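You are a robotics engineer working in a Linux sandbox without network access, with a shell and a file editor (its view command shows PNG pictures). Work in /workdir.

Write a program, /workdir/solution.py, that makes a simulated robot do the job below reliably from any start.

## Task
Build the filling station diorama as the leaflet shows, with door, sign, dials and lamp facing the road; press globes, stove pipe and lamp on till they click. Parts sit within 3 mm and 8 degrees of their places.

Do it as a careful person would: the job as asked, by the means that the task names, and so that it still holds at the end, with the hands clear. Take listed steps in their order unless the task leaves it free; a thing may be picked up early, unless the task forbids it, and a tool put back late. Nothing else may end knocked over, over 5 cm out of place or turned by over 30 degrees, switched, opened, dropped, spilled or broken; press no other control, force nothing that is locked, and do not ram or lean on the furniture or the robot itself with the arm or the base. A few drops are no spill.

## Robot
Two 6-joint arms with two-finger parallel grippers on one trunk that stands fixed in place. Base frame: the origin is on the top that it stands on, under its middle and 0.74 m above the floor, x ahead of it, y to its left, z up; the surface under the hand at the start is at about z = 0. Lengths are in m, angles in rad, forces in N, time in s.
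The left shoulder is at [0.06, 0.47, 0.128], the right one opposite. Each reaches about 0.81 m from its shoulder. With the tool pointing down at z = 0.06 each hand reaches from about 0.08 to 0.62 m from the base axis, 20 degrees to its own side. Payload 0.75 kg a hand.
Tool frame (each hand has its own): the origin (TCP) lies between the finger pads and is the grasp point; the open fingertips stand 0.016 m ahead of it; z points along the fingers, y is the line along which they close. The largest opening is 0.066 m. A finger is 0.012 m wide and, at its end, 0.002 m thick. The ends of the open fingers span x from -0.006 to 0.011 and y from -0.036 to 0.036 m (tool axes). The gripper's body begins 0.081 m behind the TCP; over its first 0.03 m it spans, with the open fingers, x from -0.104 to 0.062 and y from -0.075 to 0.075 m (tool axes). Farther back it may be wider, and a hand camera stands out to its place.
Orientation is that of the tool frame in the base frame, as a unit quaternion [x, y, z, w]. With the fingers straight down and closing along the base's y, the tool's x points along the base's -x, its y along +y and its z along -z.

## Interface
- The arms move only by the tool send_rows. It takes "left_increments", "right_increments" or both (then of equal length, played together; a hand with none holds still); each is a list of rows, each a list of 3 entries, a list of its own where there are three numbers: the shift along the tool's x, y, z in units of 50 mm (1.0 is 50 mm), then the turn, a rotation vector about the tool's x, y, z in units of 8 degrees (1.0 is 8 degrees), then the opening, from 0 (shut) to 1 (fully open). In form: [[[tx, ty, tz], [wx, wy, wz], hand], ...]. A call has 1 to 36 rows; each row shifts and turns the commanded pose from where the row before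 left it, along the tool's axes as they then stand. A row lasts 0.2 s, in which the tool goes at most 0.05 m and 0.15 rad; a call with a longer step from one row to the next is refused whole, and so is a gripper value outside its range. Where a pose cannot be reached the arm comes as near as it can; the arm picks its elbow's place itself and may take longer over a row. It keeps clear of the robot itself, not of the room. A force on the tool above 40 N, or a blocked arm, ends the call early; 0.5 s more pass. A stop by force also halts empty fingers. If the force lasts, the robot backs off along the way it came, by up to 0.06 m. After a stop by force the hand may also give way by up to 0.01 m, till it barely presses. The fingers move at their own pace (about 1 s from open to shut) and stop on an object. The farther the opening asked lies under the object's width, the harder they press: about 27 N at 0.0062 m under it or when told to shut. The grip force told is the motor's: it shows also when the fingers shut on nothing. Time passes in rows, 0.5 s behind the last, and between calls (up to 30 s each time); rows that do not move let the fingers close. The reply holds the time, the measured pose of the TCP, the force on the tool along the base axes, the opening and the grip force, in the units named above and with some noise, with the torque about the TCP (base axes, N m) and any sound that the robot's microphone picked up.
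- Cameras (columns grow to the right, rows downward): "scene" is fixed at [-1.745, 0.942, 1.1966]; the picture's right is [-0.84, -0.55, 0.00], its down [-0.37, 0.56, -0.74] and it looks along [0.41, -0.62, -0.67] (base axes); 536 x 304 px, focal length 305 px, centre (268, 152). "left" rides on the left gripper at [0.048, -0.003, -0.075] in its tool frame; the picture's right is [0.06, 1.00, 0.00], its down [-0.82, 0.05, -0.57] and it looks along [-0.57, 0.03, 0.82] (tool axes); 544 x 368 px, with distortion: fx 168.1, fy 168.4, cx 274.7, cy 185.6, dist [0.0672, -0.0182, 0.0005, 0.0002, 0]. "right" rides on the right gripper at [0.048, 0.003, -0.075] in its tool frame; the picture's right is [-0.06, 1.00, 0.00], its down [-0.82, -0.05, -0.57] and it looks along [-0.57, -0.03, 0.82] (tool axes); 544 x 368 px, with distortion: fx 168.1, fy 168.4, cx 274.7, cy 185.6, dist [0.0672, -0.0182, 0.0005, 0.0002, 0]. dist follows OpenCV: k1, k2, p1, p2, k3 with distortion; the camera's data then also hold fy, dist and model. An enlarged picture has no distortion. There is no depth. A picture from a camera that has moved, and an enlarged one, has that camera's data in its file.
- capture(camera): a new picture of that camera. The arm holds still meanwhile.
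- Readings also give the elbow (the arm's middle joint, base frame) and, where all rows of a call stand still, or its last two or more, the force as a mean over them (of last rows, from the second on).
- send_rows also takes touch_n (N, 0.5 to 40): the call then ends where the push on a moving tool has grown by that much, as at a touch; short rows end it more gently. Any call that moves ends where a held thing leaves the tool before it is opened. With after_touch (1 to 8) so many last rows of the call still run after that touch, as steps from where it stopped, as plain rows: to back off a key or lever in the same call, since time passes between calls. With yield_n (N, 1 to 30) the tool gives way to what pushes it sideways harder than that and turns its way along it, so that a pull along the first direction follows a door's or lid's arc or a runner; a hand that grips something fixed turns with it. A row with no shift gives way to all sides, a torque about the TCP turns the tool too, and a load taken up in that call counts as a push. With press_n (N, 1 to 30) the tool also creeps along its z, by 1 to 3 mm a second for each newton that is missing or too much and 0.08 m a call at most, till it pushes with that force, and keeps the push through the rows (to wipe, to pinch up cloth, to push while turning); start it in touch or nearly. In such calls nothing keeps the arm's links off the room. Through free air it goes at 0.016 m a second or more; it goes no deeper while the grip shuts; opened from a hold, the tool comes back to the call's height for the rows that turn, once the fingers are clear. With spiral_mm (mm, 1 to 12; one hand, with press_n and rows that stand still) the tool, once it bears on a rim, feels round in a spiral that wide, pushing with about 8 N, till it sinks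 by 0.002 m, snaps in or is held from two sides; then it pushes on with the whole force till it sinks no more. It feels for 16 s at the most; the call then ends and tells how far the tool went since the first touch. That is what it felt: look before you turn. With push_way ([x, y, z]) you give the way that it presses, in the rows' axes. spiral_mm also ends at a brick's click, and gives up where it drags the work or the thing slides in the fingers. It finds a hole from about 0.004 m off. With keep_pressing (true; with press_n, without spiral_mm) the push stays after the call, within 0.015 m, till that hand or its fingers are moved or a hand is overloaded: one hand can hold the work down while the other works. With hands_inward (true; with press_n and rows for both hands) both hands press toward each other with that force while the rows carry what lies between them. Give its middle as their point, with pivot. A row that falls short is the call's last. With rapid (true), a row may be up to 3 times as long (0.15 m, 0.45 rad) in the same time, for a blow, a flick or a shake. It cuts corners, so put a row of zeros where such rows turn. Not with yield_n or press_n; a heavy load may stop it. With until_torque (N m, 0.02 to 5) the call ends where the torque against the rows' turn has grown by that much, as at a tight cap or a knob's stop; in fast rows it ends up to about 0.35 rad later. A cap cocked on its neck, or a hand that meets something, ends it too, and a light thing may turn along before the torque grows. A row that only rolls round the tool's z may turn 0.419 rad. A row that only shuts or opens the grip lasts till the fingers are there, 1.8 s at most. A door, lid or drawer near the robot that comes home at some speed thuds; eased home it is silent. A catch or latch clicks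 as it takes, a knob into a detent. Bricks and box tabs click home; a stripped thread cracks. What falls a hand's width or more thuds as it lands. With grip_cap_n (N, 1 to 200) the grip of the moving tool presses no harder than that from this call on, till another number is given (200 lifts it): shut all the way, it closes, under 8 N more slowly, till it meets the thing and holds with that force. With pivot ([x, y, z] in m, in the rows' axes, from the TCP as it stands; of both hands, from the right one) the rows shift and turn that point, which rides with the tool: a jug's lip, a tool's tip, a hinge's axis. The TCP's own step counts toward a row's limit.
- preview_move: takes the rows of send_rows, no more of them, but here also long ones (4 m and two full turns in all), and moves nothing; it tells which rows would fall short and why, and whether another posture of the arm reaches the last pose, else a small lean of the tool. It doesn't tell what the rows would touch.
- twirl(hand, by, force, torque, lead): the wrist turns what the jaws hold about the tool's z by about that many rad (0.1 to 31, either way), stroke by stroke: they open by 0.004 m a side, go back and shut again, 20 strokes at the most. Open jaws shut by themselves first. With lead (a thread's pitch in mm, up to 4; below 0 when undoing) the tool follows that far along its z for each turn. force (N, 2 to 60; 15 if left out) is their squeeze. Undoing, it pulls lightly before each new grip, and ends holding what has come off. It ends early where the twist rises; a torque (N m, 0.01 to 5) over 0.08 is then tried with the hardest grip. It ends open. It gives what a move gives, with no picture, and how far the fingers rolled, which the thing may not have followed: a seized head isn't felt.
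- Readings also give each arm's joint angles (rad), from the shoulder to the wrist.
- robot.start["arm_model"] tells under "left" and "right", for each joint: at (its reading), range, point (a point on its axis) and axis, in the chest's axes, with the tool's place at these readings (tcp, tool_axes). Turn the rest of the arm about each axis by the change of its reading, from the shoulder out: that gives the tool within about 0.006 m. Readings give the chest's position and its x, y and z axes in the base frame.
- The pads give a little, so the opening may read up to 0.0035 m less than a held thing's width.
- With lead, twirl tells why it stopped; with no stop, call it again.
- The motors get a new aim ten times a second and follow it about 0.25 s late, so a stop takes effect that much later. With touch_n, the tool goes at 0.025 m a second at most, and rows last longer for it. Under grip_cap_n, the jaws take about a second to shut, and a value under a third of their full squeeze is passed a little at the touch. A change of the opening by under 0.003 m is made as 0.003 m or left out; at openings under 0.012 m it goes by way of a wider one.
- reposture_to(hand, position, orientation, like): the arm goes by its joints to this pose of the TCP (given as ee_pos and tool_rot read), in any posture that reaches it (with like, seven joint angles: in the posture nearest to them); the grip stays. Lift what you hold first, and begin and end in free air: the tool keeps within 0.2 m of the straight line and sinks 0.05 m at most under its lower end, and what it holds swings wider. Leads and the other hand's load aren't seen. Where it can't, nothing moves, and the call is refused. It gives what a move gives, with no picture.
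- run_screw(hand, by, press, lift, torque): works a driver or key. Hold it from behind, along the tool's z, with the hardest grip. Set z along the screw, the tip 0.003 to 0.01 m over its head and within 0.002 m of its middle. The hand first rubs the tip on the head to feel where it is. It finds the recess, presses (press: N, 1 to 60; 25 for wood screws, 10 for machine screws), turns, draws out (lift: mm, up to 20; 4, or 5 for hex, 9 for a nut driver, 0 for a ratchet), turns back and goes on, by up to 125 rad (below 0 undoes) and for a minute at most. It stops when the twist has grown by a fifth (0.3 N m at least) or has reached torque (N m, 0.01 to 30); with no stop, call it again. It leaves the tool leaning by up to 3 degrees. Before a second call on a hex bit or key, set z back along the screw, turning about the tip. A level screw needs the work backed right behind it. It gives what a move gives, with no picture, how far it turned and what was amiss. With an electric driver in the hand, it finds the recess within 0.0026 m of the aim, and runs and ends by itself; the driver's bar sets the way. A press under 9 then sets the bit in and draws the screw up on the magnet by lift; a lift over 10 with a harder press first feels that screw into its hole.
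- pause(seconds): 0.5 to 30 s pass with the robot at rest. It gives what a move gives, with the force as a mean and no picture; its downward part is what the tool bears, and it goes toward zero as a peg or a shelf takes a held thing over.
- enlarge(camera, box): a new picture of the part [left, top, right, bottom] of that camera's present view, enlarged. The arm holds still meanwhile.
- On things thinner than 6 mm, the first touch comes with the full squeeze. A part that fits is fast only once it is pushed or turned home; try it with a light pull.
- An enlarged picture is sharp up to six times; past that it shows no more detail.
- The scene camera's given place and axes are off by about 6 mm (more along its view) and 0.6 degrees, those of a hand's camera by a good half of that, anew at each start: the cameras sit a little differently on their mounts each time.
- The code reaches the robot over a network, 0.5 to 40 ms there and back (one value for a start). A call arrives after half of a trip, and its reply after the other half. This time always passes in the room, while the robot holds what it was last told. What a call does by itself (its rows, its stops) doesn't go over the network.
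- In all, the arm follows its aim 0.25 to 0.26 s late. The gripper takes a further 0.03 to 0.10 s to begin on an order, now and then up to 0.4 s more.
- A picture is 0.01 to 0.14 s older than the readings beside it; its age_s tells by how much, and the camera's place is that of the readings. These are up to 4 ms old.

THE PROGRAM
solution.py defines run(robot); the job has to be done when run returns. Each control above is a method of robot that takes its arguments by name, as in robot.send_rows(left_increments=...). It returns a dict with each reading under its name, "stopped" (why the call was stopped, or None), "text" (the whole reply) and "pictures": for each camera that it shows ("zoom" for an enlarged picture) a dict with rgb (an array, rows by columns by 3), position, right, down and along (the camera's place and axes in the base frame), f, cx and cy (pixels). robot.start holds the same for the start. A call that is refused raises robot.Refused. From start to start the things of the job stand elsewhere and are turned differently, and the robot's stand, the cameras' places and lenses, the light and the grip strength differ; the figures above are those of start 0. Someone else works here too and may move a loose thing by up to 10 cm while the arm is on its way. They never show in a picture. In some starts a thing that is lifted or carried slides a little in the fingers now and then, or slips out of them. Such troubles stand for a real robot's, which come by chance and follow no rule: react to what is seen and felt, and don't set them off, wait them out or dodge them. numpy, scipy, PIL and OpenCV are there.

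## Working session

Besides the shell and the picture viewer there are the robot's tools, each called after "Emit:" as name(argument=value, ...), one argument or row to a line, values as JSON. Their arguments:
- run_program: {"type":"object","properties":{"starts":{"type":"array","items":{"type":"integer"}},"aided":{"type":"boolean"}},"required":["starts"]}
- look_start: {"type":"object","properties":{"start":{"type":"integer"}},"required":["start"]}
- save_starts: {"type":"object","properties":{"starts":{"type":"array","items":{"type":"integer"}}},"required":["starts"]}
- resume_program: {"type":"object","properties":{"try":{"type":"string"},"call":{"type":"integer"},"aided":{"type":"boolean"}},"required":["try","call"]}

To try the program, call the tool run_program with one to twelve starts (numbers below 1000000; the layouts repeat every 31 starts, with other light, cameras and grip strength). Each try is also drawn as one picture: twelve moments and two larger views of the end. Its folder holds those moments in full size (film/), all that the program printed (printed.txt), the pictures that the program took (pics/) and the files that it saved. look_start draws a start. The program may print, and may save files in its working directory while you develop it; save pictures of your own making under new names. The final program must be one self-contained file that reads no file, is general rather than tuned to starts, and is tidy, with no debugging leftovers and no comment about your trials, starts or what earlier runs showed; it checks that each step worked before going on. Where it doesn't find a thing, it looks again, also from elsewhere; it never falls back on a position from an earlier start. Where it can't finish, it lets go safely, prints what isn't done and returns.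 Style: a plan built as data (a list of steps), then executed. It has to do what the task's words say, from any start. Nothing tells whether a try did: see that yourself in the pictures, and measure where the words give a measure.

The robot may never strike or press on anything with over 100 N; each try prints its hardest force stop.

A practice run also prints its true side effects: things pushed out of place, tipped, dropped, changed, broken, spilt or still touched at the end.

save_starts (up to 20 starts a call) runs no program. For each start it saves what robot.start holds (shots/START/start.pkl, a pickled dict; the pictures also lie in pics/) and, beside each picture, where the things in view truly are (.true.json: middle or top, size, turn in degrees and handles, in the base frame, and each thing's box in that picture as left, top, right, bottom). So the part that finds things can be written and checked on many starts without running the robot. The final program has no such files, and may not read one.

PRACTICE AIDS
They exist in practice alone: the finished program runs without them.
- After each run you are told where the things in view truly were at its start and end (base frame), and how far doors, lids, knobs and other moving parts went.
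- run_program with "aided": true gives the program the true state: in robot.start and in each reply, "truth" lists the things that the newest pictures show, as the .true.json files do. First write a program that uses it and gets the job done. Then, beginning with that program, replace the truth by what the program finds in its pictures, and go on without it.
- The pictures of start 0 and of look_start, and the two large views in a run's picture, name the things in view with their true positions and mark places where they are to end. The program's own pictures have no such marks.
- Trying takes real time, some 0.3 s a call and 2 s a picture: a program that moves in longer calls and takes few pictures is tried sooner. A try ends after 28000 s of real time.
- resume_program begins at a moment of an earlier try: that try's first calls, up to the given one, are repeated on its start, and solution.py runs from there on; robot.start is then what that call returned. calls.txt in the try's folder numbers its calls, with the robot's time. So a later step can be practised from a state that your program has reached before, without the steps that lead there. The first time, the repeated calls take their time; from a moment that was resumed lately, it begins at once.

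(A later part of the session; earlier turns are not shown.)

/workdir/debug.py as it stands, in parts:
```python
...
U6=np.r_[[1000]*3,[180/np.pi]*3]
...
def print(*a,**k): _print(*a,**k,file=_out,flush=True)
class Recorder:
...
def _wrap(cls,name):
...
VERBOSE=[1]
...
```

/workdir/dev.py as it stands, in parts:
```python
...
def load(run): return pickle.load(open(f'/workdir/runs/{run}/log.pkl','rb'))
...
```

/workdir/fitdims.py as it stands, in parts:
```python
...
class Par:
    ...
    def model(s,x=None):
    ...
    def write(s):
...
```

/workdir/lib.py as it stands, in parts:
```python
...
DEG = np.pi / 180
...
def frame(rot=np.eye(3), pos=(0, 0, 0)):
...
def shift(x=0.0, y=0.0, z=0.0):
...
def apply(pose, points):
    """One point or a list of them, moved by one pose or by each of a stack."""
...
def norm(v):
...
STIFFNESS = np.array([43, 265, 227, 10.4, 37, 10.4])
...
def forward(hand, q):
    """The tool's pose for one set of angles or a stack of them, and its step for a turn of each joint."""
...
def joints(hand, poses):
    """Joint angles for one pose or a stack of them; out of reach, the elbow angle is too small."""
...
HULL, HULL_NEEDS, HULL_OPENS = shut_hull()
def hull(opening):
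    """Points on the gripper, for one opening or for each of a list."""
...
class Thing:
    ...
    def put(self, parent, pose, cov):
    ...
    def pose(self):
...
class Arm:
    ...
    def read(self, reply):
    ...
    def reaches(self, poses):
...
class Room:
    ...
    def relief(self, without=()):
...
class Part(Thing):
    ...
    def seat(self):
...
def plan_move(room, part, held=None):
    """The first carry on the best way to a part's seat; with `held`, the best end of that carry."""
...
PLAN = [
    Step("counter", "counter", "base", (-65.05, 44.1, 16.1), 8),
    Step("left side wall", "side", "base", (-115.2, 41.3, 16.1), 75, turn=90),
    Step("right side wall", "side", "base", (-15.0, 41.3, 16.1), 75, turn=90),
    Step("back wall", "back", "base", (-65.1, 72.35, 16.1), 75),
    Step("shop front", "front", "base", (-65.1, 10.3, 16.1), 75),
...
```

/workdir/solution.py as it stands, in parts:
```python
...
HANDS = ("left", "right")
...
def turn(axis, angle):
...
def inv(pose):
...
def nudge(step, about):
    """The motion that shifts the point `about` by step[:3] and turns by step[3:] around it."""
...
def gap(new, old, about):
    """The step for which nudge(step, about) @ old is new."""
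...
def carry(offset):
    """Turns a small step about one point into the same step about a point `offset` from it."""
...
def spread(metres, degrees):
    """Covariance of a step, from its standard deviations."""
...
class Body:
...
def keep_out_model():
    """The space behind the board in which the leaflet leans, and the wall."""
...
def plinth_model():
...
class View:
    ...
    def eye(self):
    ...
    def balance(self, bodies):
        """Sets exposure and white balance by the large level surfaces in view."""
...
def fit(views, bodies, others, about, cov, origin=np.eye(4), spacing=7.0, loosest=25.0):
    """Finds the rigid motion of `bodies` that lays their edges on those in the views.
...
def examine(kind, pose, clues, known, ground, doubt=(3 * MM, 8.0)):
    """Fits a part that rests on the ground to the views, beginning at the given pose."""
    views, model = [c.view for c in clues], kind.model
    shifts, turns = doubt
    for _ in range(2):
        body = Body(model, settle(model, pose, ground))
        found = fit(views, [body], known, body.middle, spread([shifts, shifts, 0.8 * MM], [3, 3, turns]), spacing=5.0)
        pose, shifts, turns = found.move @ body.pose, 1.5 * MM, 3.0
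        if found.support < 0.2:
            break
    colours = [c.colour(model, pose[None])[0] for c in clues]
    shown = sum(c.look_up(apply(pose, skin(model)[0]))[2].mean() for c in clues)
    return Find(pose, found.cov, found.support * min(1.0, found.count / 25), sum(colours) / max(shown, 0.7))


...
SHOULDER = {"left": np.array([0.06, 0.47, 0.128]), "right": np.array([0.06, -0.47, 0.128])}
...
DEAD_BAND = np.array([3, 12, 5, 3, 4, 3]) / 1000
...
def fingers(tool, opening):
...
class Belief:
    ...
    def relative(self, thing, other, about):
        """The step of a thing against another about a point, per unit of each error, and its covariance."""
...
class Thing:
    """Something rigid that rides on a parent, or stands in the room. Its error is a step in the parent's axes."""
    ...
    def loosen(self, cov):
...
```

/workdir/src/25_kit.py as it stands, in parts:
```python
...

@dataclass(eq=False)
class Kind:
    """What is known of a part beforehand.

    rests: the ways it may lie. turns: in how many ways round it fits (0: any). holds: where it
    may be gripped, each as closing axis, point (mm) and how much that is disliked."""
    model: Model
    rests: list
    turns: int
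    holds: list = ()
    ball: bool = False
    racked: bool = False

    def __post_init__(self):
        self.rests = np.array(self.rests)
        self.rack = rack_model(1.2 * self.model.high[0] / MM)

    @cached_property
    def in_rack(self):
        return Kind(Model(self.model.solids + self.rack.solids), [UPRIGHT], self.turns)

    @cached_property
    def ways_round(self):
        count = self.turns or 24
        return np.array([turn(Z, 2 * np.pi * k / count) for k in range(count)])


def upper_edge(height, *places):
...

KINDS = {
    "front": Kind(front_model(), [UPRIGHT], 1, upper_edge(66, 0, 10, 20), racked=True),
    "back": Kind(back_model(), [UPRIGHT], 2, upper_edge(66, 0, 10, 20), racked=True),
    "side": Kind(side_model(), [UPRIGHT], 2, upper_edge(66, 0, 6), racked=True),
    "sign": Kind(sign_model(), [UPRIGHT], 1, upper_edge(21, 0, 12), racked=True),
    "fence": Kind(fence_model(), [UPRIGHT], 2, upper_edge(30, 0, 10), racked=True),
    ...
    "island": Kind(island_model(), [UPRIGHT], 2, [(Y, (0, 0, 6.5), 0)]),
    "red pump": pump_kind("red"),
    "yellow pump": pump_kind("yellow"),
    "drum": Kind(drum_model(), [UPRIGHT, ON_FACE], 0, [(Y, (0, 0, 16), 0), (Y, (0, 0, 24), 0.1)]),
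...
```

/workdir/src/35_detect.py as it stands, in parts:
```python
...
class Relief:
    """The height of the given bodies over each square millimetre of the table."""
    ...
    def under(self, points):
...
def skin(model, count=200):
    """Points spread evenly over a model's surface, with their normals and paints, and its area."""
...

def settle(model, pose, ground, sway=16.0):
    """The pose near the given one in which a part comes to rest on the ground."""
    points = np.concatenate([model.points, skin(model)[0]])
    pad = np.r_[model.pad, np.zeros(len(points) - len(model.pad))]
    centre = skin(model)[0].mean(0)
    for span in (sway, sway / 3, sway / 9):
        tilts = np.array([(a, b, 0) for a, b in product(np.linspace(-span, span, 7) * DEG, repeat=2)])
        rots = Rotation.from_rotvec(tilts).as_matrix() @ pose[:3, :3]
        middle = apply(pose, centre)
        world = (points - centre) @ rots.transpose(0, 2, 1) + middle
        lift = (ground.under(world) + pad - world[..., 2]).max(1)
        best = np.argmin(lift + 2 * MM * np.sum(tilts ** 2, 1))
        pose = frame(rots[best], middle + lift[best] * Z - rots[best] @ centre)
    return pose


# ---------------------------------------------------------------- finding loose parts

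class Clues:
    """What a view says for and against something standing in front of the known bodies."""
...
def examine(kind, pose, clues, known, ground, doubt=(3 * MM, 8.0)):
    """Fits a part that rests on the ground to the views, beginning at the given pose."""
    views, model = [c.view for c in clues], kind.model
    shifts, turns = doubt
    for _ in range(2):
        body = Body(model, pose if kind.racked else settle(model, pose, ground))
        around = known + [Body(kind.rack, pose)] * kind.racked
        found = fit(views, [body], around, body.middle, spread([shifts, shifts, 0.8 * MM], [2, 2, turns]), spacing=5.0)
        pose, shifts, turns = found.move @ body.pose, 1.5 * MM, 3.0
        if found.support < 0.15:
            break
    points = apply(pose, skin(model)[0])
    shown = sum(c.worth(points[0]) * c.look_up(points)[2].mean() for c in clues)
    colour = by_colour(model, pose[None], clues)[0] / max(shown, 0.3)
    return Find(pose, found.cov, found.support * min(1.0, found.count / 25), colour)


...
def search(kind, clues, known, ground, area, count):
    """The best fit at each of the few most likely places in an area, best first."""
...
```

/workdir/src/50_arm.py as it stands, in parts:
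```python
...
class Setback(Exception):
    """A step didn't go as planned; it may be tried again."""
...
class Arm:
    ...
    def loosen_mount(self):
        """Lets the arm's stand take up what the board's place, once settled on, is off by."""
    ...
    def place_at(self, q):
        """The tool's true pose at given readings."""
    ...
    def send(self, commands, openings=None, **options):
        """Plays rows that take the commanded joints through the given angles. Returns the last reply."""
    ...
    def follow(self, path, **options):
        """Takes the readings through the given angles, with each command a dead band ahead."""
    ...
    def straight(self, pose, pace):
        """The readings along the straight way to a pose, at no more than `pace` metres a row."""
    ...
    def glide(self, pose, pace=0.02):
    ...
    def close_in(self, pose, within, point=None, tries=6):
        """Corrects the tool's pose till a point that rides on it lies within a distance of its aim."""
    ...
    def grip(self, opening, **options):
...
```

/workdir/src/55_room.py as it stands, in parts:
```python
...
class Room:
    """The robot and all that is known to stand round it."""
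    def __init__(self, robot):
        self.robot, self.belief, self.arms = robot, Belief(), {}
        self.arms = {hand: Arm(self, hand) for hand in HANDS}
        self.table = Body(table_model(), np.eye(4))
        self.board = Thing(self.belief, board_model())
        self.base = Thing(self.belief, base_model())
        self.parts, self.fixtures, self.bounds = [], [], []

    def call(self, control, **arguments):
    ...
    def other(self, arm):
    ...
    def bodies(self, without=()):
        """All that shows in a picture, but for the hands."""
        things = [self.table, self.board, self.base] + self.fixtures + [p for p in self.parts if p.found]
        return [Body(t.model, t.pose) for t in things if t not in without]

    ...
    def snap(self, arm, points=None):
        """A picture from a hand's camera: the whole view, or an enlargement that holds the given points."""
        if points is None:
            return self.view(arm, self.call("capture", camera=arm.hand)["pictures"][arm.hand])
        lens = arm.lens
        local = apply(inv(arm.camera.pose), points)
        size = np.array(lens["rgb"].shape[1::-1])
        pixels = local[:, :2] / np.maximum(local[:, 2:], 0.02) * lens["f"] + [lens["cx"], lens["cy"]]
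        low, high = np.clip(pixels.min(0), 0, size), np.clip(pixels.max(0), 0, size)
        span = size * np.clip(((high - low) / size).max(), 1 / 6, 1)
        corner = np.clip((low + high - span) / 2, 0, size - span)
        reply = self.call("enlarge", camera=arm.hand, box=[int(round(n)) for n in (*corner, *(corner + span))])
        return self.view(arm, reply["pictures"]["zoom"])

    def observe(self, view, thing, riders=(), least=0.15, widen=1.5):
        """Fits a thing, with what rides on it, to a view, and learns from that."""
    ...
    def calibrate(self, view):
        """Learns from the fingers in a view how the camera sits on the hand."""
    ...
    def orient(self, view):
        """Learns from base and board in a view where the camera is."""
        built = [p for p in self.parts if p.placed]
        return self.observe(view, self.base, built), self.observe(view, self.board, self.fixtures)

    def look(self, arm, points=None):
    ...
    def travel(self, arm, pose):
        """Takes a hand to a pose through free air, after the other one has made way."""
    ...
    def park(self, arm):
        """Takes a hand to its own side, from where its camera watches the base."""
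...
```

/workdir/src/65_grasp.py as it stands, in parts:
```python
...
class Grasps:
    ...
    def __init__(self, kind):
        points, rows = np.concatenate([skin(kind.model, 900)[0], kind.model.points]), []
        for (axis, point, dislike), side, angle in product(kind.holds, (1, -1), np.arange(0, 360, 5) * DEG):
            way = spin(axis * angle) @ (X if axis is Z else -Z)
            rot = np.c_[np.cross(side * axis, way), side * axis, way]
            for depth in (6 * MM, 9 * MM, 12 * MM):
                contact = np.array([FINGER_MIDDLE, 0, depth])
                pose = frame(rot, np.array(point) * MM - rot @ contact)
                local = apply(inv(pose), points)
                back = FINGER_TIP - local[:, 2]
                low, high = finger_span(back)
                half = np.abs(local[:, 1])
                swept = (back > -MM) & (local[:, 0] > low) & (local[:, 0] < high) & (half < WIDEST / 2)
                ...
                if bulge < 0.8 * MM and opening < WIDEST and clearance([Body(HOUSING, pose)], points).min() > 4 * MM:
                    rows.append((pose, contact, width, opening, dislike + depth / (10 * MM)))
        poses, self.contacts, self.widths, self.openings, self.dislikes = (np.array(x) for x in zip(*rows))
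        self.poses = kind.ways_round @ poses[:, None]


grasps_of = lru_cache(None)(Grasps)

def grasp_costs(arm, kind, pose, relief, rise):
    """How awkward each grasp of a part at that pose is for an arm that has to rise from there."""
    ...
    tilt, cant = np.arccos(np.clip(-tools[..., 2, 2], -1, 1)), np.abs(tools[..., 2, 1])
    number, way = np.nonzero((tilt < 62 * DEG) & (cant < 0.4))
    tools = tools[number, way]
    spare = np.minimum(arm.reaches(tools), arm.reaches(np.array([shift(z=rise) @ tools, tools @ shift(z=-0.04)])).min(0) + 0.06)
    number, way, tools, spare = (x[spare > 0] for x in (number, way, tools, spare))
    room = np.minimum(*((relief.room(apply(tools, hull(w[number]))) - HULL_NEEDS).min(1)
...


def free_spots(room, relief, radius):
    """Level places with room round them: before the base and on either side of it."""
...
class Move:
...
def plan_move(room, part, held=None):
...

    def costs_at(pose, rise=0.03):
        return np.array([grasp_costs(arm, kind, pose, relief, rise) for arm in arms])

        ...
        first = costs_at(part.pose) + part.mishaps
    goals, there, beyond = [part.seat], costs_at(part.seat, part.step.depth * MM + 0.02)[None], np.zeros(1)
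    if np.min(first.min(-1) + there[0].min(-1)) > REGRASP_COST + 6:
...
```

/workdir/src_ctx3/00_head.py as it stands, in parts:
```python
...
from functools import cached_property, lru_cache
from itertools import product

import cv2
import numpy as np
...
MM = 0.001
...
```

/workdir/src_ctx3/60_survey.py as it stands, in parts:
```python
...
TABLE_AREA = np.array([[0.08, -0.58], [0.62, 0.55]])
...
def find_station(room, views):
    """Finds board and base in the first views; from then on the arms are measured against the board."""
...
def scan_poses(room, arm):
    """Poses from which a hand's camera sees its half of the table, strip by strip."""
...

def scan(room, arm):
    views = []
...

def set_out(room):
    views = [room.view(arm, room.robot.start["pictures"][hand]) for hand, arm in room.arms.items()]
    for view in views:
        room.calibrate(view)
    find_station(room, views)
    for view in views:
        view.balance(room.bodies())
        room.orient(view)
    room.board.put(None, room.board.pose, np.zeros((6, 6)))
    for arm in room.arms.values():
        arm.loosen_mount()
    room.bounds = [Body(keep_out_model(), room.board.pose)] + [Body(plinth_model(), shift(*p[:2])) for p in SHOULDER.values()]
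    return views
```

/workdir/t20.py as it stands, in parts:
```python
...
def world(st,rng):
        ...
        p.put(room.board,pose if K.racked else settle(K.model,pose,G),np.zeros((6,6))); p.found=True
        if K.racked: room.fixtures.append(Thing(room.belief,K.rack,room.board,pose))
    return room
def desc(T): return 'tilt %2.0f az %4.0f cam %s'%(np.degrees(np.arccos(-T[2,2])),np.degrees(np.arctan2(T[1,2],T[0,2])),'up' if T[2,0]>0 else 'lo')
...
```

```bash
cd /workdir; python - <<'E'
s=open('src/25_kit.py').read()
s=s.replace('''    rests: the ways it may lie. turns: in how many ways round it fits (0: any). holds: where it
    may be gripped, each as closing axis, point (mm) and how much that is disliked."""''','''    rests: the ways it may lie. turns: in how many ways round it fits (0: any)."""''')
s=s.replace('''@dataclass(eq=False)
class Kind:''','''class Hold(NamedTuple):
    """Where a part may be gripped (mm). Held so, it has to slide the last `slide` mm to its seat by itself."""
    axis: np.ndarray
    point: tuple
    dislike: float = 0.0
    slide: float = 0.0


@dataclass(eq=False)
class Kind:''')
s=s.replace("upper_edge(66, 0, 6)","upper_edge(66, 0, 6) + [(X, (0, 0, 70), 3, 25)]")
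s=s.replace("        self.rests = np.array(self.rests)\n","        self.rests, self.holds = np.array(self.rests), [Hold(*hold) for hold in self.holds]\n")
open('src/25_kit.py','w').write(s)
s=open('src/00_head.py').read()
s=s.replace("from itertools import product\n","from itertools import product\nfrom typing import NamedTuple\n")
open('src/00_head.py','w').write(s)
s=open('src/65_grasp.py').read()
s=s.replace("(axis, point, dislike), side","(axis, point, dislike, slide), side")
s=s.replace("dislike + depth / (10 * MM)))","dislike + depth / (10 * MM), slide * MM))")
s=s.replace("self.openings, self.dislikes = (","self.openings, self.dislikes, self.slides = map(np.array, zip(*rows))#(")
s=s.replace("#(np.array(x) for x in zip(*rows))","")
s=s.replace("def grasp_costs(arm, kind, pose, relief, rise):","def grasp_costs(arm, kind, pose, relief, rise, seated=False):")
s=s.replace('''    spare = np.minimum(arm.reaches(tools), arm.reaches(np.array([shift(z=rise) @ tools, tools @ shift(z=-0.04)])).min(0) + 0.06)
''','''    raised = shift(z=rise) @ tools
    tools[:, 2, 3] += seated * grasps.slides[number]
    spare = np.minimum(arm.reaches(tools), arm.reaches(np.array([raised, tools @ shift(z=-0.04)])).min(0) + 0.05)
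''')
s=s.replace('''    def costs_at(pose, rise=0.03):
        return np.array([grasp_costs(arm, kind, pose, relief, rise) for arm in arms])''','''    def costs_at(pose, rise=0.03, seated=False):
        return np.array([grasp_costs(arm, kind, pose, relief, rise, seated) for arm in arms])''')
s=s.replace("part.step.depth * MM + 0.02)","part.step.depth * MM + 0.015, True)")
s=s.replace("np.arange(0, 360, 5)","np.arange(0, 360, 6)")
open('src/65_grasp.py','w').write(s)
E
cat > t21.py <<'E'
from t20 import *
room=world(1,np.random.default_rng(1))
def br(p,pose,arm,n=4,lo=0):
    K=p.kind; g=grasps_of(K); R=room.relief([p]); c=grasp_costs(arm,K,pose,R,.03)
    TT=pose@g.poses; tl=np.degrees(np.arccos(-TT[...,2,2]))
    for cam in (1,-1):
      for lo in (20,30,36,42,48,54):
        cc=np.where((tl>=lo-.1)&(TT[...,2,0]*cam>0),c,np.inf)
        a,b=np.unravel_index(cc.argmin(),c.shape); T=TT[a,b]; jac=forward(arm.hand,joints(arm.hand,T))[1]
        if cc.min()<99: print(p.name,'%.1f'%c[a,b],desc(T),'dis %.1f'%g.dislikes[a],'sl %.2f'%arm.reaches(T),'room %.1f'%((R.room(apply(T,hull(g.openings[a])))-HULL_NEEDS).min()*1e3),'give',((jac[:3]/STIFFNESS)@jac[2]*1e3).round(1))
L,Rr=room.arms.values()
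for p in room.parts:
    if p.name=='lamp': break
    p.put(p.host,p.seat,np.zeros((6,6))); p.placed=p.found=True
print(p.pose); br(p,p.pose,Rr); print(); br(p,p.seat,Rr); print(); br(p,p.seat,L)
print(free_spots(room,room.relief([p]),p.model.radius))
E
python t21.py
```

```text
[[ 0.184  -0.7945 -0.5787  0.413 ]
 [ 0.194  -0.5478  0.8138 -0.452 ]
 [-0.9636 -0.262   0.0533  0.0079]
 [ 0.      0.      0.      1.    ]]
lamp 2.9 tilt 21 az  125 cam up dis 1.2 sl 0.68 room 7.0 give [0.4 0.7 0.8]
lamp 3.7 tilt 33 az  125 cam up dis 1.2 sl 0.75 room 5.0 give [0.4 1.  1.1]
lamp 4.1 tilt 39 az  125 cam up dis 1.2 sl 0.69 room 5.0 give [0.4 1.1 1.2]
lamp 4.5 tilt 45 az  125 cam up dis 1.2 sl 0.63 room 5.0 give [0.5 1.2 1.4]
lamp 2.9 tilt 21 az  125 cam lo dis 1.2 sl 0.54 room 7.0 give [0.4 0.8 0.8]
lamp 3.7 tilt 33 az  125 cam lo dis 1.2 sl 0.43 room 5.0 give [0.4 1.1 1.1]
lamp 4.1 tilt 39 az  125 cam lo dis 1.2 sl 0.39 room 5.0 give [0.4 1.2 1.3]
lamp 4.6 tilt 45 az  125 cam lo dis 1.2 sl 0.36 room 5.0 give [0.5 1.2 1.4]
lamp 5.0 tilt 51 az  125 cam lo dis 1.2 sl 0.34 room 5.0 give [0.5 1.2 1.5]
lamp 8.8 tilt 57 az  125 cam lo dis 1.2 sl 0.32 room 0.0 give [0.6 1.2 1.7]

lamp 2.6 tilt 24 az -165 cam up dis 0.6 sl 0.32 room 9.0 give [-0.4  0.5  1.4]
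lamp 3.1 tilt 30 az   90 cam up dis 0.6 sl 0.49 room 9.0 give [0.4 1.2 1.7]
lamp 3.3 tilt 36 az   75 cam up dis 0.6 sl 0.25 room 9.0 give [0.6 0.8 1.7]
lamp 3.7 tilt 42 az   75 cam up dis 0.6 sl 0.21 room 9.0 give [0.6 0.8 1.7]
lamp 4.1 tilt 48 az   75 cam up dis 0.6 sl 0.23 room 9.0 give [0.6 0.8 1.8]
lamp 4.5 tilt 54 az   75 cam up dis 0.6 sl 0.29 room 9.0 give [0.7 0.8 2. ]
lamp 2.6 tilt 24 az -165 cam lo dis 0.6 sl 0.27 room 9.0 give [-0.4  0.5  1.3]
lamp 3.1 tilt 30 az -180 cam lo dis 0.6 sl 0.32 room 9.0 give [-0.6  0.8  1.6]
lamp 3.6 tilt 36 az  105 cam lo dis 0.6 sl 0.67 room 9.0 give [0.2 1.5 2.1]
lamp 3.8 tilt 42 az   90 cam lo dis 0.6 sl 0.46 room 9.0 give [0.5 1.2 2. ]
lamp 4.1 tilt 48 az   75 cam lo dis 0.6 sl 0.23 room 9.0 give [0.6 0.8 1.9]
lamp 4.5 tilt 54 az   75 cam lo dis 0.6 sl 0.28 room 9.0 give [0.7 0.8 2. ]

lamp 5.3 tilt 36 az  -90 cam lo dis 1.2 sl 0.18 room 5.0 give [-0.2 -1.3  3.1]
lamp 5.3 tilt 36 az  -90 cam lo dis 1.2 sl 0.18 room 5.0 give [-0.2 -1.3  3.1]
lamp 5.3 tilt 36 az  -90 cam lo dis 1.2 sl 0.18 room 5.0 give [-0.2 -1.3  3.1]
lamp 5.6 tilt 42 az  -90 cam lo dis 0.6 sl 0.24 room 2.0 give [-0.1 -1.3  3.2]
[[ 0.32   -0.25    0.0087]
 [ 0.15   -0.01    0.    ]
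 [ 0.28    0.27    0.0087]]
```

```bash
cd /workdir; (python t20.py "range(0,31,2)" > v/o1.txt &  python t20.py "range(1,31,2)" > v/o2.txt; wait); sort -n v/o1.txt v/o2.txt
```

```text
0 right l11.1|stove r26.4 r9.7|red p r25.9 r10.0|lamp r29.3 r12.1|yello r12.7
1 red p r22.0 r3.8|lamp FAIL
2 count l38.4 l20.5 l4.1|stove r26.7 r9.7|lamp r27.2 r4.5
3 
4 stove r12.0|red p r21.3 r3.8
5 count l25.2 l6.8|right l13.3|lamp r30.7 r12.5|yello r14.5
6 count l20.5 l4.4|stove r35.7 r10.0|yello r20.1 r3.6|lamp r12.7|red p l14.6
7 count l35.2 l21.1 l4.2|lamp FAIL|red p r25.0 r8.3
8 count l20.5 l4.4|stove r11.1|lamp r26.9 r4.6
9 stove r11.3|lamp r13.0
10 right l11.1|stove r11.2|lamp FAIL
11 count l21.6 l4.4|right l11.1|stove r11.6|lamp r27.5 r12.1|yello r11.6
12 count l21.1 l4.5|stove r13.5
13 count l39.0 l25.5 l5.6|stove r26.5 r9.7|lamp FAIL|red p l26.4 l8.5
14 lamp FAIL
15 count l33.9 l20.4 l4.2|lamp FAIL
16 count l17.6 l4.4|stove r15.4|yello r24.0 l9.5|lamp r28.1 r12.1
17 stove r29.8 r10.3|red p l25.7 l8.6
18 right l13.3|lamp FAIL|red p r14.4
19 count l17.4 l4.4|lamp r28.6 r12.2
20 count l20.9 l4.7|right l11.1|lamp FAIL|yello l16.4
21 lamp r12.6
22 stove r26.7 r9.7|red p r20.3 r3.7|lamp r27.2 r11.9
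23 count l18.4 r4.4|right l15.1|stove r26.6 r9.7|lamp r12.9|yello r15.0
24 lamp FAIL
25 stove r27.5 r9.5|yello r24.5 r9.8|lamp r12.3|yello r14.6
26 count l17.7 l4.1|stove r11.1|lamp r27.3 r11.9
27 stove r12.1|lamp FAIL
28 lamp FAIL
29 count FAIL|lamp FAIL|red p r25.1 r8.3
30 stove r12.8|lamp r11.8
```

```bash
cd /workdir; python - <<'E'
s=open('src/35_detect.py').read()
i=s.index('def settle('); j=s.index('# ---------------------------------------------------------------- finding loose')
s=s[:i]+'''def settle(model, pose, ground):
    """The pose in which a part comes to rest on the ground, tipping from the given one."""
    points = np.concatenate([model.points, skin(model)[0]])
    pad = np.r_[model.pad, np.zeros(len(points) - len(model.pad))]
    centre = skin(model)[0].mean(0)
    for span in (4, 4, 4, 4, 1.5, 0.5):
        tilts = np.array([(a, b, 0) for a, b in product(np.linspace(-span, span, 5) * DEG, repeat=2)])
        rots = Rotation.from_rotvec(tilts).as_matrix() @ pose[:3, :3]
        middle = apply(pose, centre)
        world = (points - centre) @ rots.transpose(0, 2, 1) + middle
        lift = (ground.under(world) + pad - world[..., 2]).max(1)
        best = np.argmin(lift + 0.3 * MM * np.linalg.norm(tilts, axis=1))
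        pose = frame(rots[best], middle + lift[best] * Z - rots[best] @ centre)
    return pose


'''+s[j:]
open('src/35_detect.py','w').write(s)
s=open('src/65_grasp.py').read()
s=s.replace("tilt < 62 * DEG","tilt < 73 * DEG")
open('src/65_grasp.py','w').write(s)
E
(python t20.py "[0,2,10,13,14,18]" > v/o1.txt &  python t20.py "[1,6,7,17,29]" > v/o2.txt; wait); sort -n v/o1.txt v/o2.txt; python t20.py "[1]" v | grep lamp
```

```text
0 right l11.1|red p r25.9 r10.0|lamp r26.9 r10.9
1 red p r21.3 r3.8|lamp r22.4 r3.6
2 count l30.2 l5.9|lamp r11.6
6 count l20.5 l4.4|stove r38.3 r10.0|yello r20.1 r3.6|red p l12.8
7 count l35.2 l21.1 l4.2|lamp r22.2 r3.6
10 right l11.1|lamp r24.4 r3.6
13 count l40.5 l26.9 l5.6|stove r12.1|lamp r25.8 r3.5|red p l15.3
14 lamp FAIL
17 stove r30.0 r10.3|red p l25.7 l8.6
18 right l13.3|lamp r26.0 r3.4|red p r12.9
29 count FAIL|lamp r26.5 r3.6
lamp                  r22.4 [tilt 44 az  -60 cam lo > tilt 42 az -165 cam up up1] r3.6 [tilt  0 az  -14 cam lo > tilt  0 az    0 cam lo up1] 7.3s
```

```bash
cd /workdir; python - <<'E'
s=open('src/60_survey.py').read()
i=s.index('def scan(room')
s=s[:i]+'''def set_out(room):
    """Finds board and base in the first pictures, and returns those."""
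    views = [room.view(arm, arm.lens) for arm in room.arms.values()]
    for view in views:
        room.calibrate(view)
    find_station(room, views)
    for view in views:
        view.balance(room.bodies())
        room.orient(view)
    room.board.put(None, room.board.pose, np.zeros((6, 6)))
    for arm in room.arms.values():
        arm.loosen_mount()
    room.bounds = [Body(keep_out_model(), room.board.pose)] + [Body(plinth_model(), shift(*p[:2])) for p in SHOULDER.values()]
    return views


def scan(room, arm):
    views = []
    for pose in scan_poses(room, arm):
        room.travel(arm, pose)
        room.look(arm)
        for half in ([0, 0, 290, 196], [254, 0, 544, 196]):
            views.append(room.enlarge(arm, half))
            room.orient(views[-1])
    room.park(arm)
    return views + [room.look(arm)]


def lay(room, part, pose, doubt=(1.5 * MM, 3.0)):
    """Notes that a part lies loose at a pose."""
    shifts, turns = doubt
    part.put(room.board, pose, spread([shifts, shifts, 0.6 * MM], [1.0, 1.0, turns]) * (4 if part.kind.ball else 1))
    part.found, part.placed = True, False


def seek(room, part, views, area, count):
    """The best fits of a part in some views, within an area."""
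    kind = part.kind.in_rack if part.kind.racked else part.kind
    known = room.bodies([part, part.rack]) + room.bounds
    ground = Relief([room.board, room.base])
    return search(kind, [Clues(view, known) for view in views], known, ground, area, count)


def take_stock(room, views, parts):
    """Finds loose parts in views of the table, the plainest ones first."""
    for part in sorted(parts, key=lambda p: list(KINDS).index(p.step.kind)):
        finds = seek(room, part, views, TABLE_AREA, 3)
        if finds and finds[0].merit > 0.3:
            lay(room, part, finds[0].pose)
            if part.kind.racked:
                part.rack = Thing(room.belief, part.kind.rack, room.board, part.pose, spread([MM, MM, 0], [0, 0, 1]))
                room.fixtures.append(part.rack)
'''
open('src/60_survey.py','w').write(s)

s=open('src/55_room.py').read()
s=s.replace('''        reply = self.call("enlarge", camera=arm.hand, box=[int(round(n)) for n in (*corner, *(corner + span))])
        return self.view(arm, reply["pictures"]["zoom"])
''','''        return self.enlarge(arm, [int(round(n)) for n in (*corner, *(corner + span))])

    def enlarge(self, arm, part):
        return self.view(arm, self.call("enlarge", camera=arm.hand, box=part)["pictures"]["zoom"])
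''')
s=s.replace("self.observe(view, self.board, self.fixtures)","self.observe(view, self.board)")
open('src/55_room.py','w').write(s)

s=open('src/35_detect.py').read()
s=s.replace('''        body = Body(model, pose if kind.racked else settle(model, pose, ground))
        around = known + [Body(kind.rack, pose)] * kind.racked
        found = fit(views, [body], around, body.middle,''','''        body = Body(model, settle(model, pose, ground))
        found = fit(views, [body], known, body.middle,''')
open('src/35_detect.py','w').write(s)

s=open('src/25_kit.py').read()
i=s.index('KINDS = {'); 
lines=s[i:].split('\n')
import re
ent=re.split(r'\n(?=    ")',s[i:].rstrip().rstrip('}').rstrip())
d={re.match(r'    "([^"]+)"',e).group(1):e for e in ent[1:]}
order=['front','back','side','roof','red pump','yellow pump','drum','counter','island','lamp','fence','sign','pipe','globe']
s=s[:i]+'KINDS = {\n'+'\n'.join(d[k] for k in order)+'\n}\n'
open('src/25_kit.py','w').write(s)

s=open('src/50_arm.py').read()
s+='''
    def bear(self, force, point, rows=3):
        """Leans on what the tool touches at a point, with a force beyond the joints' friction."""
        torque = self.jac.T @ np.r_[force, np.cross(point - self.pose[:3, 3], force)]
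        lead = torque / STIFFNESS + DEAD_BAND * np.tanh(torque / STIFFNESS / DEAD_BAND)
        return self.send(self.q + self.lead + np.outer(np.arange(1, rows + 1) / rows, lead - self.lead))
'''
open('src/50_arm.py','w').write(s)
E
cat > src/70_handle.py <<'E'


# ---------------------------------------------------------------- taking a part and putting it down

def corners(model, pose, margin):
    return apply(pose, np.array(list(product(*zip(model.low - margin, model.high + margin)))))


def area_round(point, reach):
    return point[:2] + np.array([[-reach], [reach]])


def confirm(room, arm, part):
    """Looks closely at a part. Tells whether it lies as believed; if not, notes how it does."""
    view = room.look(arm, corners(part.model, part.pose, 0.022))
    finds = seek(room, part, [view], area_round(part.middle, 0.02), 1)
    if not finds or finds[0].merit < 0.4:
        part.found = False
        raise Setback(f"the {part.name} is not where it was")
    before = apply(part.pose, part.model.points)
    same = min(np.linalg.norm(apply(finds[0].pose @ way, part.model.points) - before, axis=1).max()
               for way in part.kind.ways_round) < 8 * MM
    if same:
        part.loosen(spread([MM, MM, 0], [0.5, 0.5, 1.5]))
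    else:
        lay(room, part, finds[0].pose)
    room.observe(view, part, [part.rack] * bool(part.rack))
    return same


def pick(room, part):
    """Takes a loose part and lifts it. Returns the carry that the grasp was chosen for."""
    for _ in range(3):
        move = plan_move(room, part)
        arm, grasps = move.arm, grasps_of(part.kind)
        arm.asked = grasps.openings[move.number]
        room.travel(arm, part.pose @ move.grasp @ shift(z=-0.06))
        if confirm(room, arm, part):
            break
    else:
        raise Setback(f"it is not clear how the {part.name} lies")
    arm.glide(part.pose @ move.grasp @ shift(z=-0.02))
    room.observe(room.snap(arm, corners(part.model, part.pose, 0.012)), part)
    tool = part.pose @ move.grasp
    arm.close_in(tool @ shift(z=-0.016), 1.2 * MM)
    arm.glide(tool, 0.008)
    arm.close_in(tool, MM, tries=2)
    lying = part.pose
    arm.grip(0.0)
    if not -4.5 * MM < arm.opening - grasps.widths[move.number] < 2.5 * MM:
        raise Setback(f"the fingers did not close on the {part.name} as they should")
    contact = grasps.contacts[move.number]
    off = gap(inv(arm.pose) @ lying, inv(move.grasp), contact) * [1, 0, 1, part.kind.ball, 1, part.kind.ball]
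    part.put(arm, arm.pose @ nudge(off, contact) @ inv(move.grasp), in_hand_doubt(part, contact, 1.0))
    arm.held = part
    arm.glide(shift(z=0.025) @ arm.pose, 0.008)
    check_hold(room, part, contact)
    return move


def in_hand_doubt(part, contact, scale):
    """How far a part may have moved in the fingers."""
    lever = carry(apply(part.local, part.centre) - contact) if part.parent else np.eye(6)
    turns = [4, 4, 4] if part.kind.ball else [1.5, 2.0, 0.7]
    return scale ** 2 * lever @ spread([0.6 * MM, 0.3 * MM, 0.6 * MM], turns) @ lever.T


def check_hold(room, part, contact):
    arm = part.parent
    found = room.observe(room.snap(arm, corners(part.model, part.pose, 0.008)), part)
    if not found.support:
        raise Setback(f"the {part.name} does not show in the fingers")


def release(room, part, move, host):
    arm = move.arm
    arm.bear(np.zeros(3), part.middle)
    pose = part.pose
    arm.grip(grasps_of(part.kind).openings[move.number])
    arm.held = None
    part.put(host, pose, spread(0.7 * MM, 1.5))
    arm.glide(arm.pose @ shift(z=-0.035), 0.012)


def set_down(room, part, move):
    arm = move.arm
    room.travel(arm, shift(z=0.025) @ move.goal @ inv(part.local))
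    view = room.look(arm)
    check_hold(room, part, None)
    arm.close_in(shift(z=4 * MM) @ move.goal @ inv(part.local), MM)
    arm.follow(arm.straight(shift(z=-1.5 * MM) @ move.goal @ inv(part.local), 0.002))
    release(room, part, move, room.board)
    lay(room, part, settle(part.model, part.pose, Relief([room.board, room.base])))
E
cat > src/75_insert.py <<'E'


# ---------------------------------------------------------------- putting a part in its place

class Insertion:
    """A held part on its way down onto its seat."""

    def __init__(self, room, part, move):
        self.room, self.part, self.arm, self.move = room, part, move.arm, move
        self.depth = part.step.depth * MM
        self.way_round = inv(part.seat) @ move.goal
        self.contact = grasps_of(part.kind).contacts[move.number]

    def tool(self, height, aside=np.zeros(3)):
        """The tool's pose with the part at a height over its seat, and off it by (x, y, turn)."""
        return (self.part.seat @ shift(aside[0], aside[1], height) @ turn(Z, aside[2]) @ self.way_round
                @ inv(self.part.local))

    @property
    def offset(self):
        """The part's step from its seat, in the seat's axes."""
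        return gap(inv(self.part.seat) @ self.part.pose, self.way_round, np.zeros(3))

    def watch(self, cameras):
        part, room = self.part, self.room
        place = part.seat @ shift(z=self.depth / 2)
        points = np.concatenate([corners(part.model, part.pose, 0.01), corners(part.model, place, 0.015)])
        for arm in cameras:
            view = room.look(arm, points)
            if part.host is not room.base:
                room.observe(view, part.host)
            room.observe(view, part)

    def line_up(self):
        arm, room = self.arm, self.room
        room.travel(arm, self.tool(self.depth + 0.025))
        self.part.loosen(in_hand_doubt(self.part, self.contact, 0.7))
        room.look(arm)
        self.watch([arm])
        arm.glide(self.tool(self.depth + 6 * MM), 0.008)
        self.watch([room.other(arm), arm])

    def peck(self, aside):
        """Lowers the part a little way. Tells whether it went in."""
        arm = self.arm
        arm.close_in(self.tool(self.depth + 2.5 * MM, aside), 0.6 * MM, self.part.pose[:3, 3], 4)
        arm.follow(arm.straight(self.tool(self.depth - 4.5 * MM, aside), 0.003))
        return self.offset[2] < self.depth - 2 * MM

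    def enter(self):
        rng = np.random.default_rng(0)
        for attempt in range(12):
            if self.peck(rng.normal(size=3) * min(attempt, 6) * [0.12 * MM, 0.12 * MM, 0.08 * DEG]):
                return
            if attempt % 4 == 3:
                self.watch([self.room.other(self.arm), self.arm])
        raise Setback(f"the {self.part.name} does not go in")

    def slide_home(self):
        arm, slide = self.arm, grasps_of(self.part.kind).slides[self.move.number]
        for _ in range(4):
            before = self.offset
            arm.follow(arm.straight(self.tool(slide - 3 * MM, before[[0, 1, 5]]), 0.008))
            if self.offset[2] < slide + 0.8 * MM:
                break

    def press(self):
        for force in (5, 10, 15, 20, 25, 30):
            reply = self.arm.bear(-force * self.part.seat[:3, 2], self.part.pose[:3, 3])
            if "click" in reply["text"]:
                return
        raise Setback(f"the {self.part.name} did not click")


def insert(room, part, move):
    job = Insertion(room, part, move)
    job.line_up()
    job.enter()
    job.slide_home()
    if part.step.clicks:
        job.press()
    release(room, part, move, part.host)
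    part.put(part.host, part.seat @ job.way_round, spread(0.7 * MM, 2.0))
    view = room.look(move.arm, corners(part.model, part.pose, 0.02))
    room.observe(view, part)
    part.placed = True
E
cat >> debug.py <<'E'
def _t(room): return '%d t%.0f'%(room.robot.n,room.robot.last['time'])
def _desc(T): return 'tilt %2.0f az %4.0f cam %s'%(np.degrees(np.arccos(-T[2,2])),np.degrees(np.arctan2(T[1,2],T[0,2])),'up' if T[2,0]>0 else 'lo')
def _wrapf(name):
    def deco(f):
        old=globals()[name]; globals()[name]=lambda *a,**k:f(old,*a,**k); return f
    return deco
@_wrapf('plan_move')
def _(old,room,part,*a,**k):
    m=old(room,part,*a,**k); g=grasps_of(part.kind)
    print('  plan',_t(room),part.name,m.arm.hand,'%.1f'%m.cost,_desc(part.pose@m.grasp),'>',_desc(m.goal@m.grasp),'final' if m.final else 'station',(apply(m.grasp,g.contacts[m.number])*1e3).round(),'w%.0f d%.0f'%(g.widths[m.number]*1e3,g.contacts[m.number][2]*1e3)); return m
@_wrapf('seek')
def _(old,room,part,views,*a,**k):
    F=old(room,part,views,*a,**k)
    print('  seek',room.robot.n,part.name,' | '.join(f'{(apply(f.pose,part.centre)*1e3).round()} up{f.pose[2,2]:.1f} e{f.edges:.2f} c{f.colour:.2f}' for f in F)); return F
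@_wrap(Arm,'grip')
def _(old,arm,w,**k):
    p=arm.pose; r=old(arm,w,**k); print('  grip',_t(arm.room),'%.1f -> %.1f'%(w*1e3,arm.opening*1e3),'F',arm.room.robot.last[arm.hand+'_grasp_force'],'moved',(gap(inv(p)@arm.pose,np.eye(4),np.zeros(3))*U6).round(1)); return r
@_wrap(Arm,'bear')
def _(old,arm,f,*a,**k):
    p=arm.pose; r=old(arm,f,*a,**k); print('  bear',_t(arm.room),f.round(),'read',arm.force,'moved',(gap(arm.pose,p,p[:3,3])*U6).round(1),{k:v for k,v in r.items() if not k.startswith(('left','right','chest','text','pict','time','stopp'))}); return r
@_wrap(Arm,'follow')
def _(old,arm,path,**k):
    r=old(arm,path,**k)
    if VERBOSE[0] and len(path)<12:
        e=arm.place_at(path[-1]); p=arm.place_at(arm.q); print('    mv',_t(arm.room),len(path),'off',(gap(p,e,e[:3,3])*U6).round(1),'F',arm.force)
    return r
for _n in ('peck','slide_home','line_up','watch'):
    def _f(old,job,*a,_n=_n,**k):
        r=old(job,*a,**k); jac,cov=job.room.belief.relative(job.part,job.part.host,job.part.pose[:3,3])
        print('  '+_n,_t(job.room),r,'offset',(job.offset*U6).round(1),'sd',(np.sqrt(np.diag(cov))*U6).round(2) if _n=='watch' else ''); return r
    _wrap(Insertion,_n)(_f)
def _things(room): return [room.board,room.base]+[t for a in room.arms.values() for t in (a.camera,a.jaws)]+room.parts
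def save_state(room):
    T=_things(room); S=dict(cov=room.belief.cov,local=[t.local for t in T],
      parts=[(p.name,p.found,p.placed,T.index(p.parent) if p.parent in T else None,p.rack and (p.rack.block.start,p.rack.local)) for p in room.parts],
      arms=[{k:getattr(a,k) for k in('errors','mount','lead','parked','asked','q','lens')} for a in room.arms.values()])
    _os.makedirs('ck',exist_ok=True); _pickle.dump(S,open(f'ck/{room.robot.n}.pkl','wb'))
def load_state(robot,path):
    S=_pickle.load(open(path,'rb')); robot.start=dict(robot.start,pictures={h:a['lens'] for h,a in zip(HANDS,S['arms'])}); room=Room(robot)
    for s in PLAN: room.parts.append(Part(room,s))
    T=_things(room); by={r[0]:r for r in S['parts']}
    for p in sorted([p for p in room.parts if by[p.name][4]],key=lambda p:by[p.name][4][0]):
        p.rack=Thing(room.belief,p.kind.rack,room.board); p.rack.local=by[p.name][4][1]; room.fixtures.append(p.rack)
    for p in room.parts: _,p.found,p.placed,k,_=by[p.name]; p.parent=None if k is None else T[k]
    for t,l in zip(T,S['local']): t.local=l
    room.base.parent=room.board; room.belief.cov=S['cov']
    for a,d in zip(room.arms.values(),S['arms']): a.__dict__.update(d); a.read(robot.start)
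    room.bounds=[Body(keep_out_model(),room.board.pose)]+[Body(plinth_model(),shift(*p[:2])) for p in SHOULDER.values()]
    return room
E
cat > x2.py <<'E'
SUB={0:['counter','left side wall'],1:['pump island','yellow pump','oil drum'],9:['left side wall','back wall','shop front'],30:['fence','roof','sign']}
def run(robot):
    import traceback
    robot=Recorder(robot); st=int(_os.getcwd().split('start')[-1])
    room=Room(robot); VERBOSE[0]=0
    for s in PLAN: room.parts.append(Part(room,s))
    views=set_out(room)
    for arm in room.arms.values(): views+=scan(room,arm)
    take_stock(room,views,room.parts); VERBOSE[0]=1
    for part in room.parts:
        if part.name not in SUB[st]: continue
        print('STEP',_t(room),part.name); save_state(room)
        try:
            for k in range(3):
                move=pick(room,part)
                if move.final: insert(room,part,move); break
                set_down(room,part,move)
        except Exception: print(traceback.format_exc()); break
E
python build.py debug.py x2.py; python -c "import ast;ast.parse(open('solution.py').read())"; python -m pyflakes solution.py 2>/dev/null | head
```

```text
2103 lines
```

```bash
cd /workdir; python - <<'E'
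s=open('src/60_survey.py').read()
s=s.replace('''            if part.kind.racked:
                part.rack = Thing(room.belief, part.kind.rack, room.board, part.pose, spread([MM, MM, 0], [0, 0, 1]))
                room.fixtures.append(part.rack)
''','''            part.rack = Body(part.kind.rack, part.pose) if part.kind.racked else None
''')
open('src/60_survey.py','w').write(s)
s=open('src/55_room.py').read()
s=s.replace("self.parts, self.fixtures, self.bounds = [], [], []","self.parts, self.bounds = [], []")
s=s.replace("self.base] + self.fixtures + [p for p in self.parts if p.found]","self.base] + [p for p in self.parts if p.found] + [p.rack for p in self.parts if p.rack]")
open('src/55_room.py','w').write(s)
s=open('src/70_handle.py').read()
s=s.replace('''    room.observe(view, part, [part.rack] * bool(part.rack))
''','''    if part.rack:
        part.rack.pose = finds[0].pose
    room.observe(view, part)
''')
open('src/70_handle.py','w').write(s)
s=open('debug.py').read()
s=s.replace("p.rack and (p.rack.block.start,p.rack.local))","p.rack and p.rack.pose)")
i=s.index("    for p in sorted([p for p in room.parts if by"); j=s.index("    for p in room.parts: _,p.found")
s=s[:i]+s[j:]
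s=s.replace("_,p.found,p.placed,k,_=by[p.name]; p.parent=None if k is None else T[k]","_,p.found,p.placed,k,r=by[p.name]; p.parent=None if k is None else T[k]; p.rack=None if r is None else Body(p.kind.rack,r)")
open('debug.py','w').write(s)
s=open('t20.py').read()
s=s.replace("room.fixtures.append(Thing(room.belief,K.rack,room.board,pose))","p.rack=Body(K.rack,pose)")
open('t20.py','w').write(s)
E
python build.py debug.py x2.py; python t20.py "[3]"
```

```text
2101 lines
3 
```

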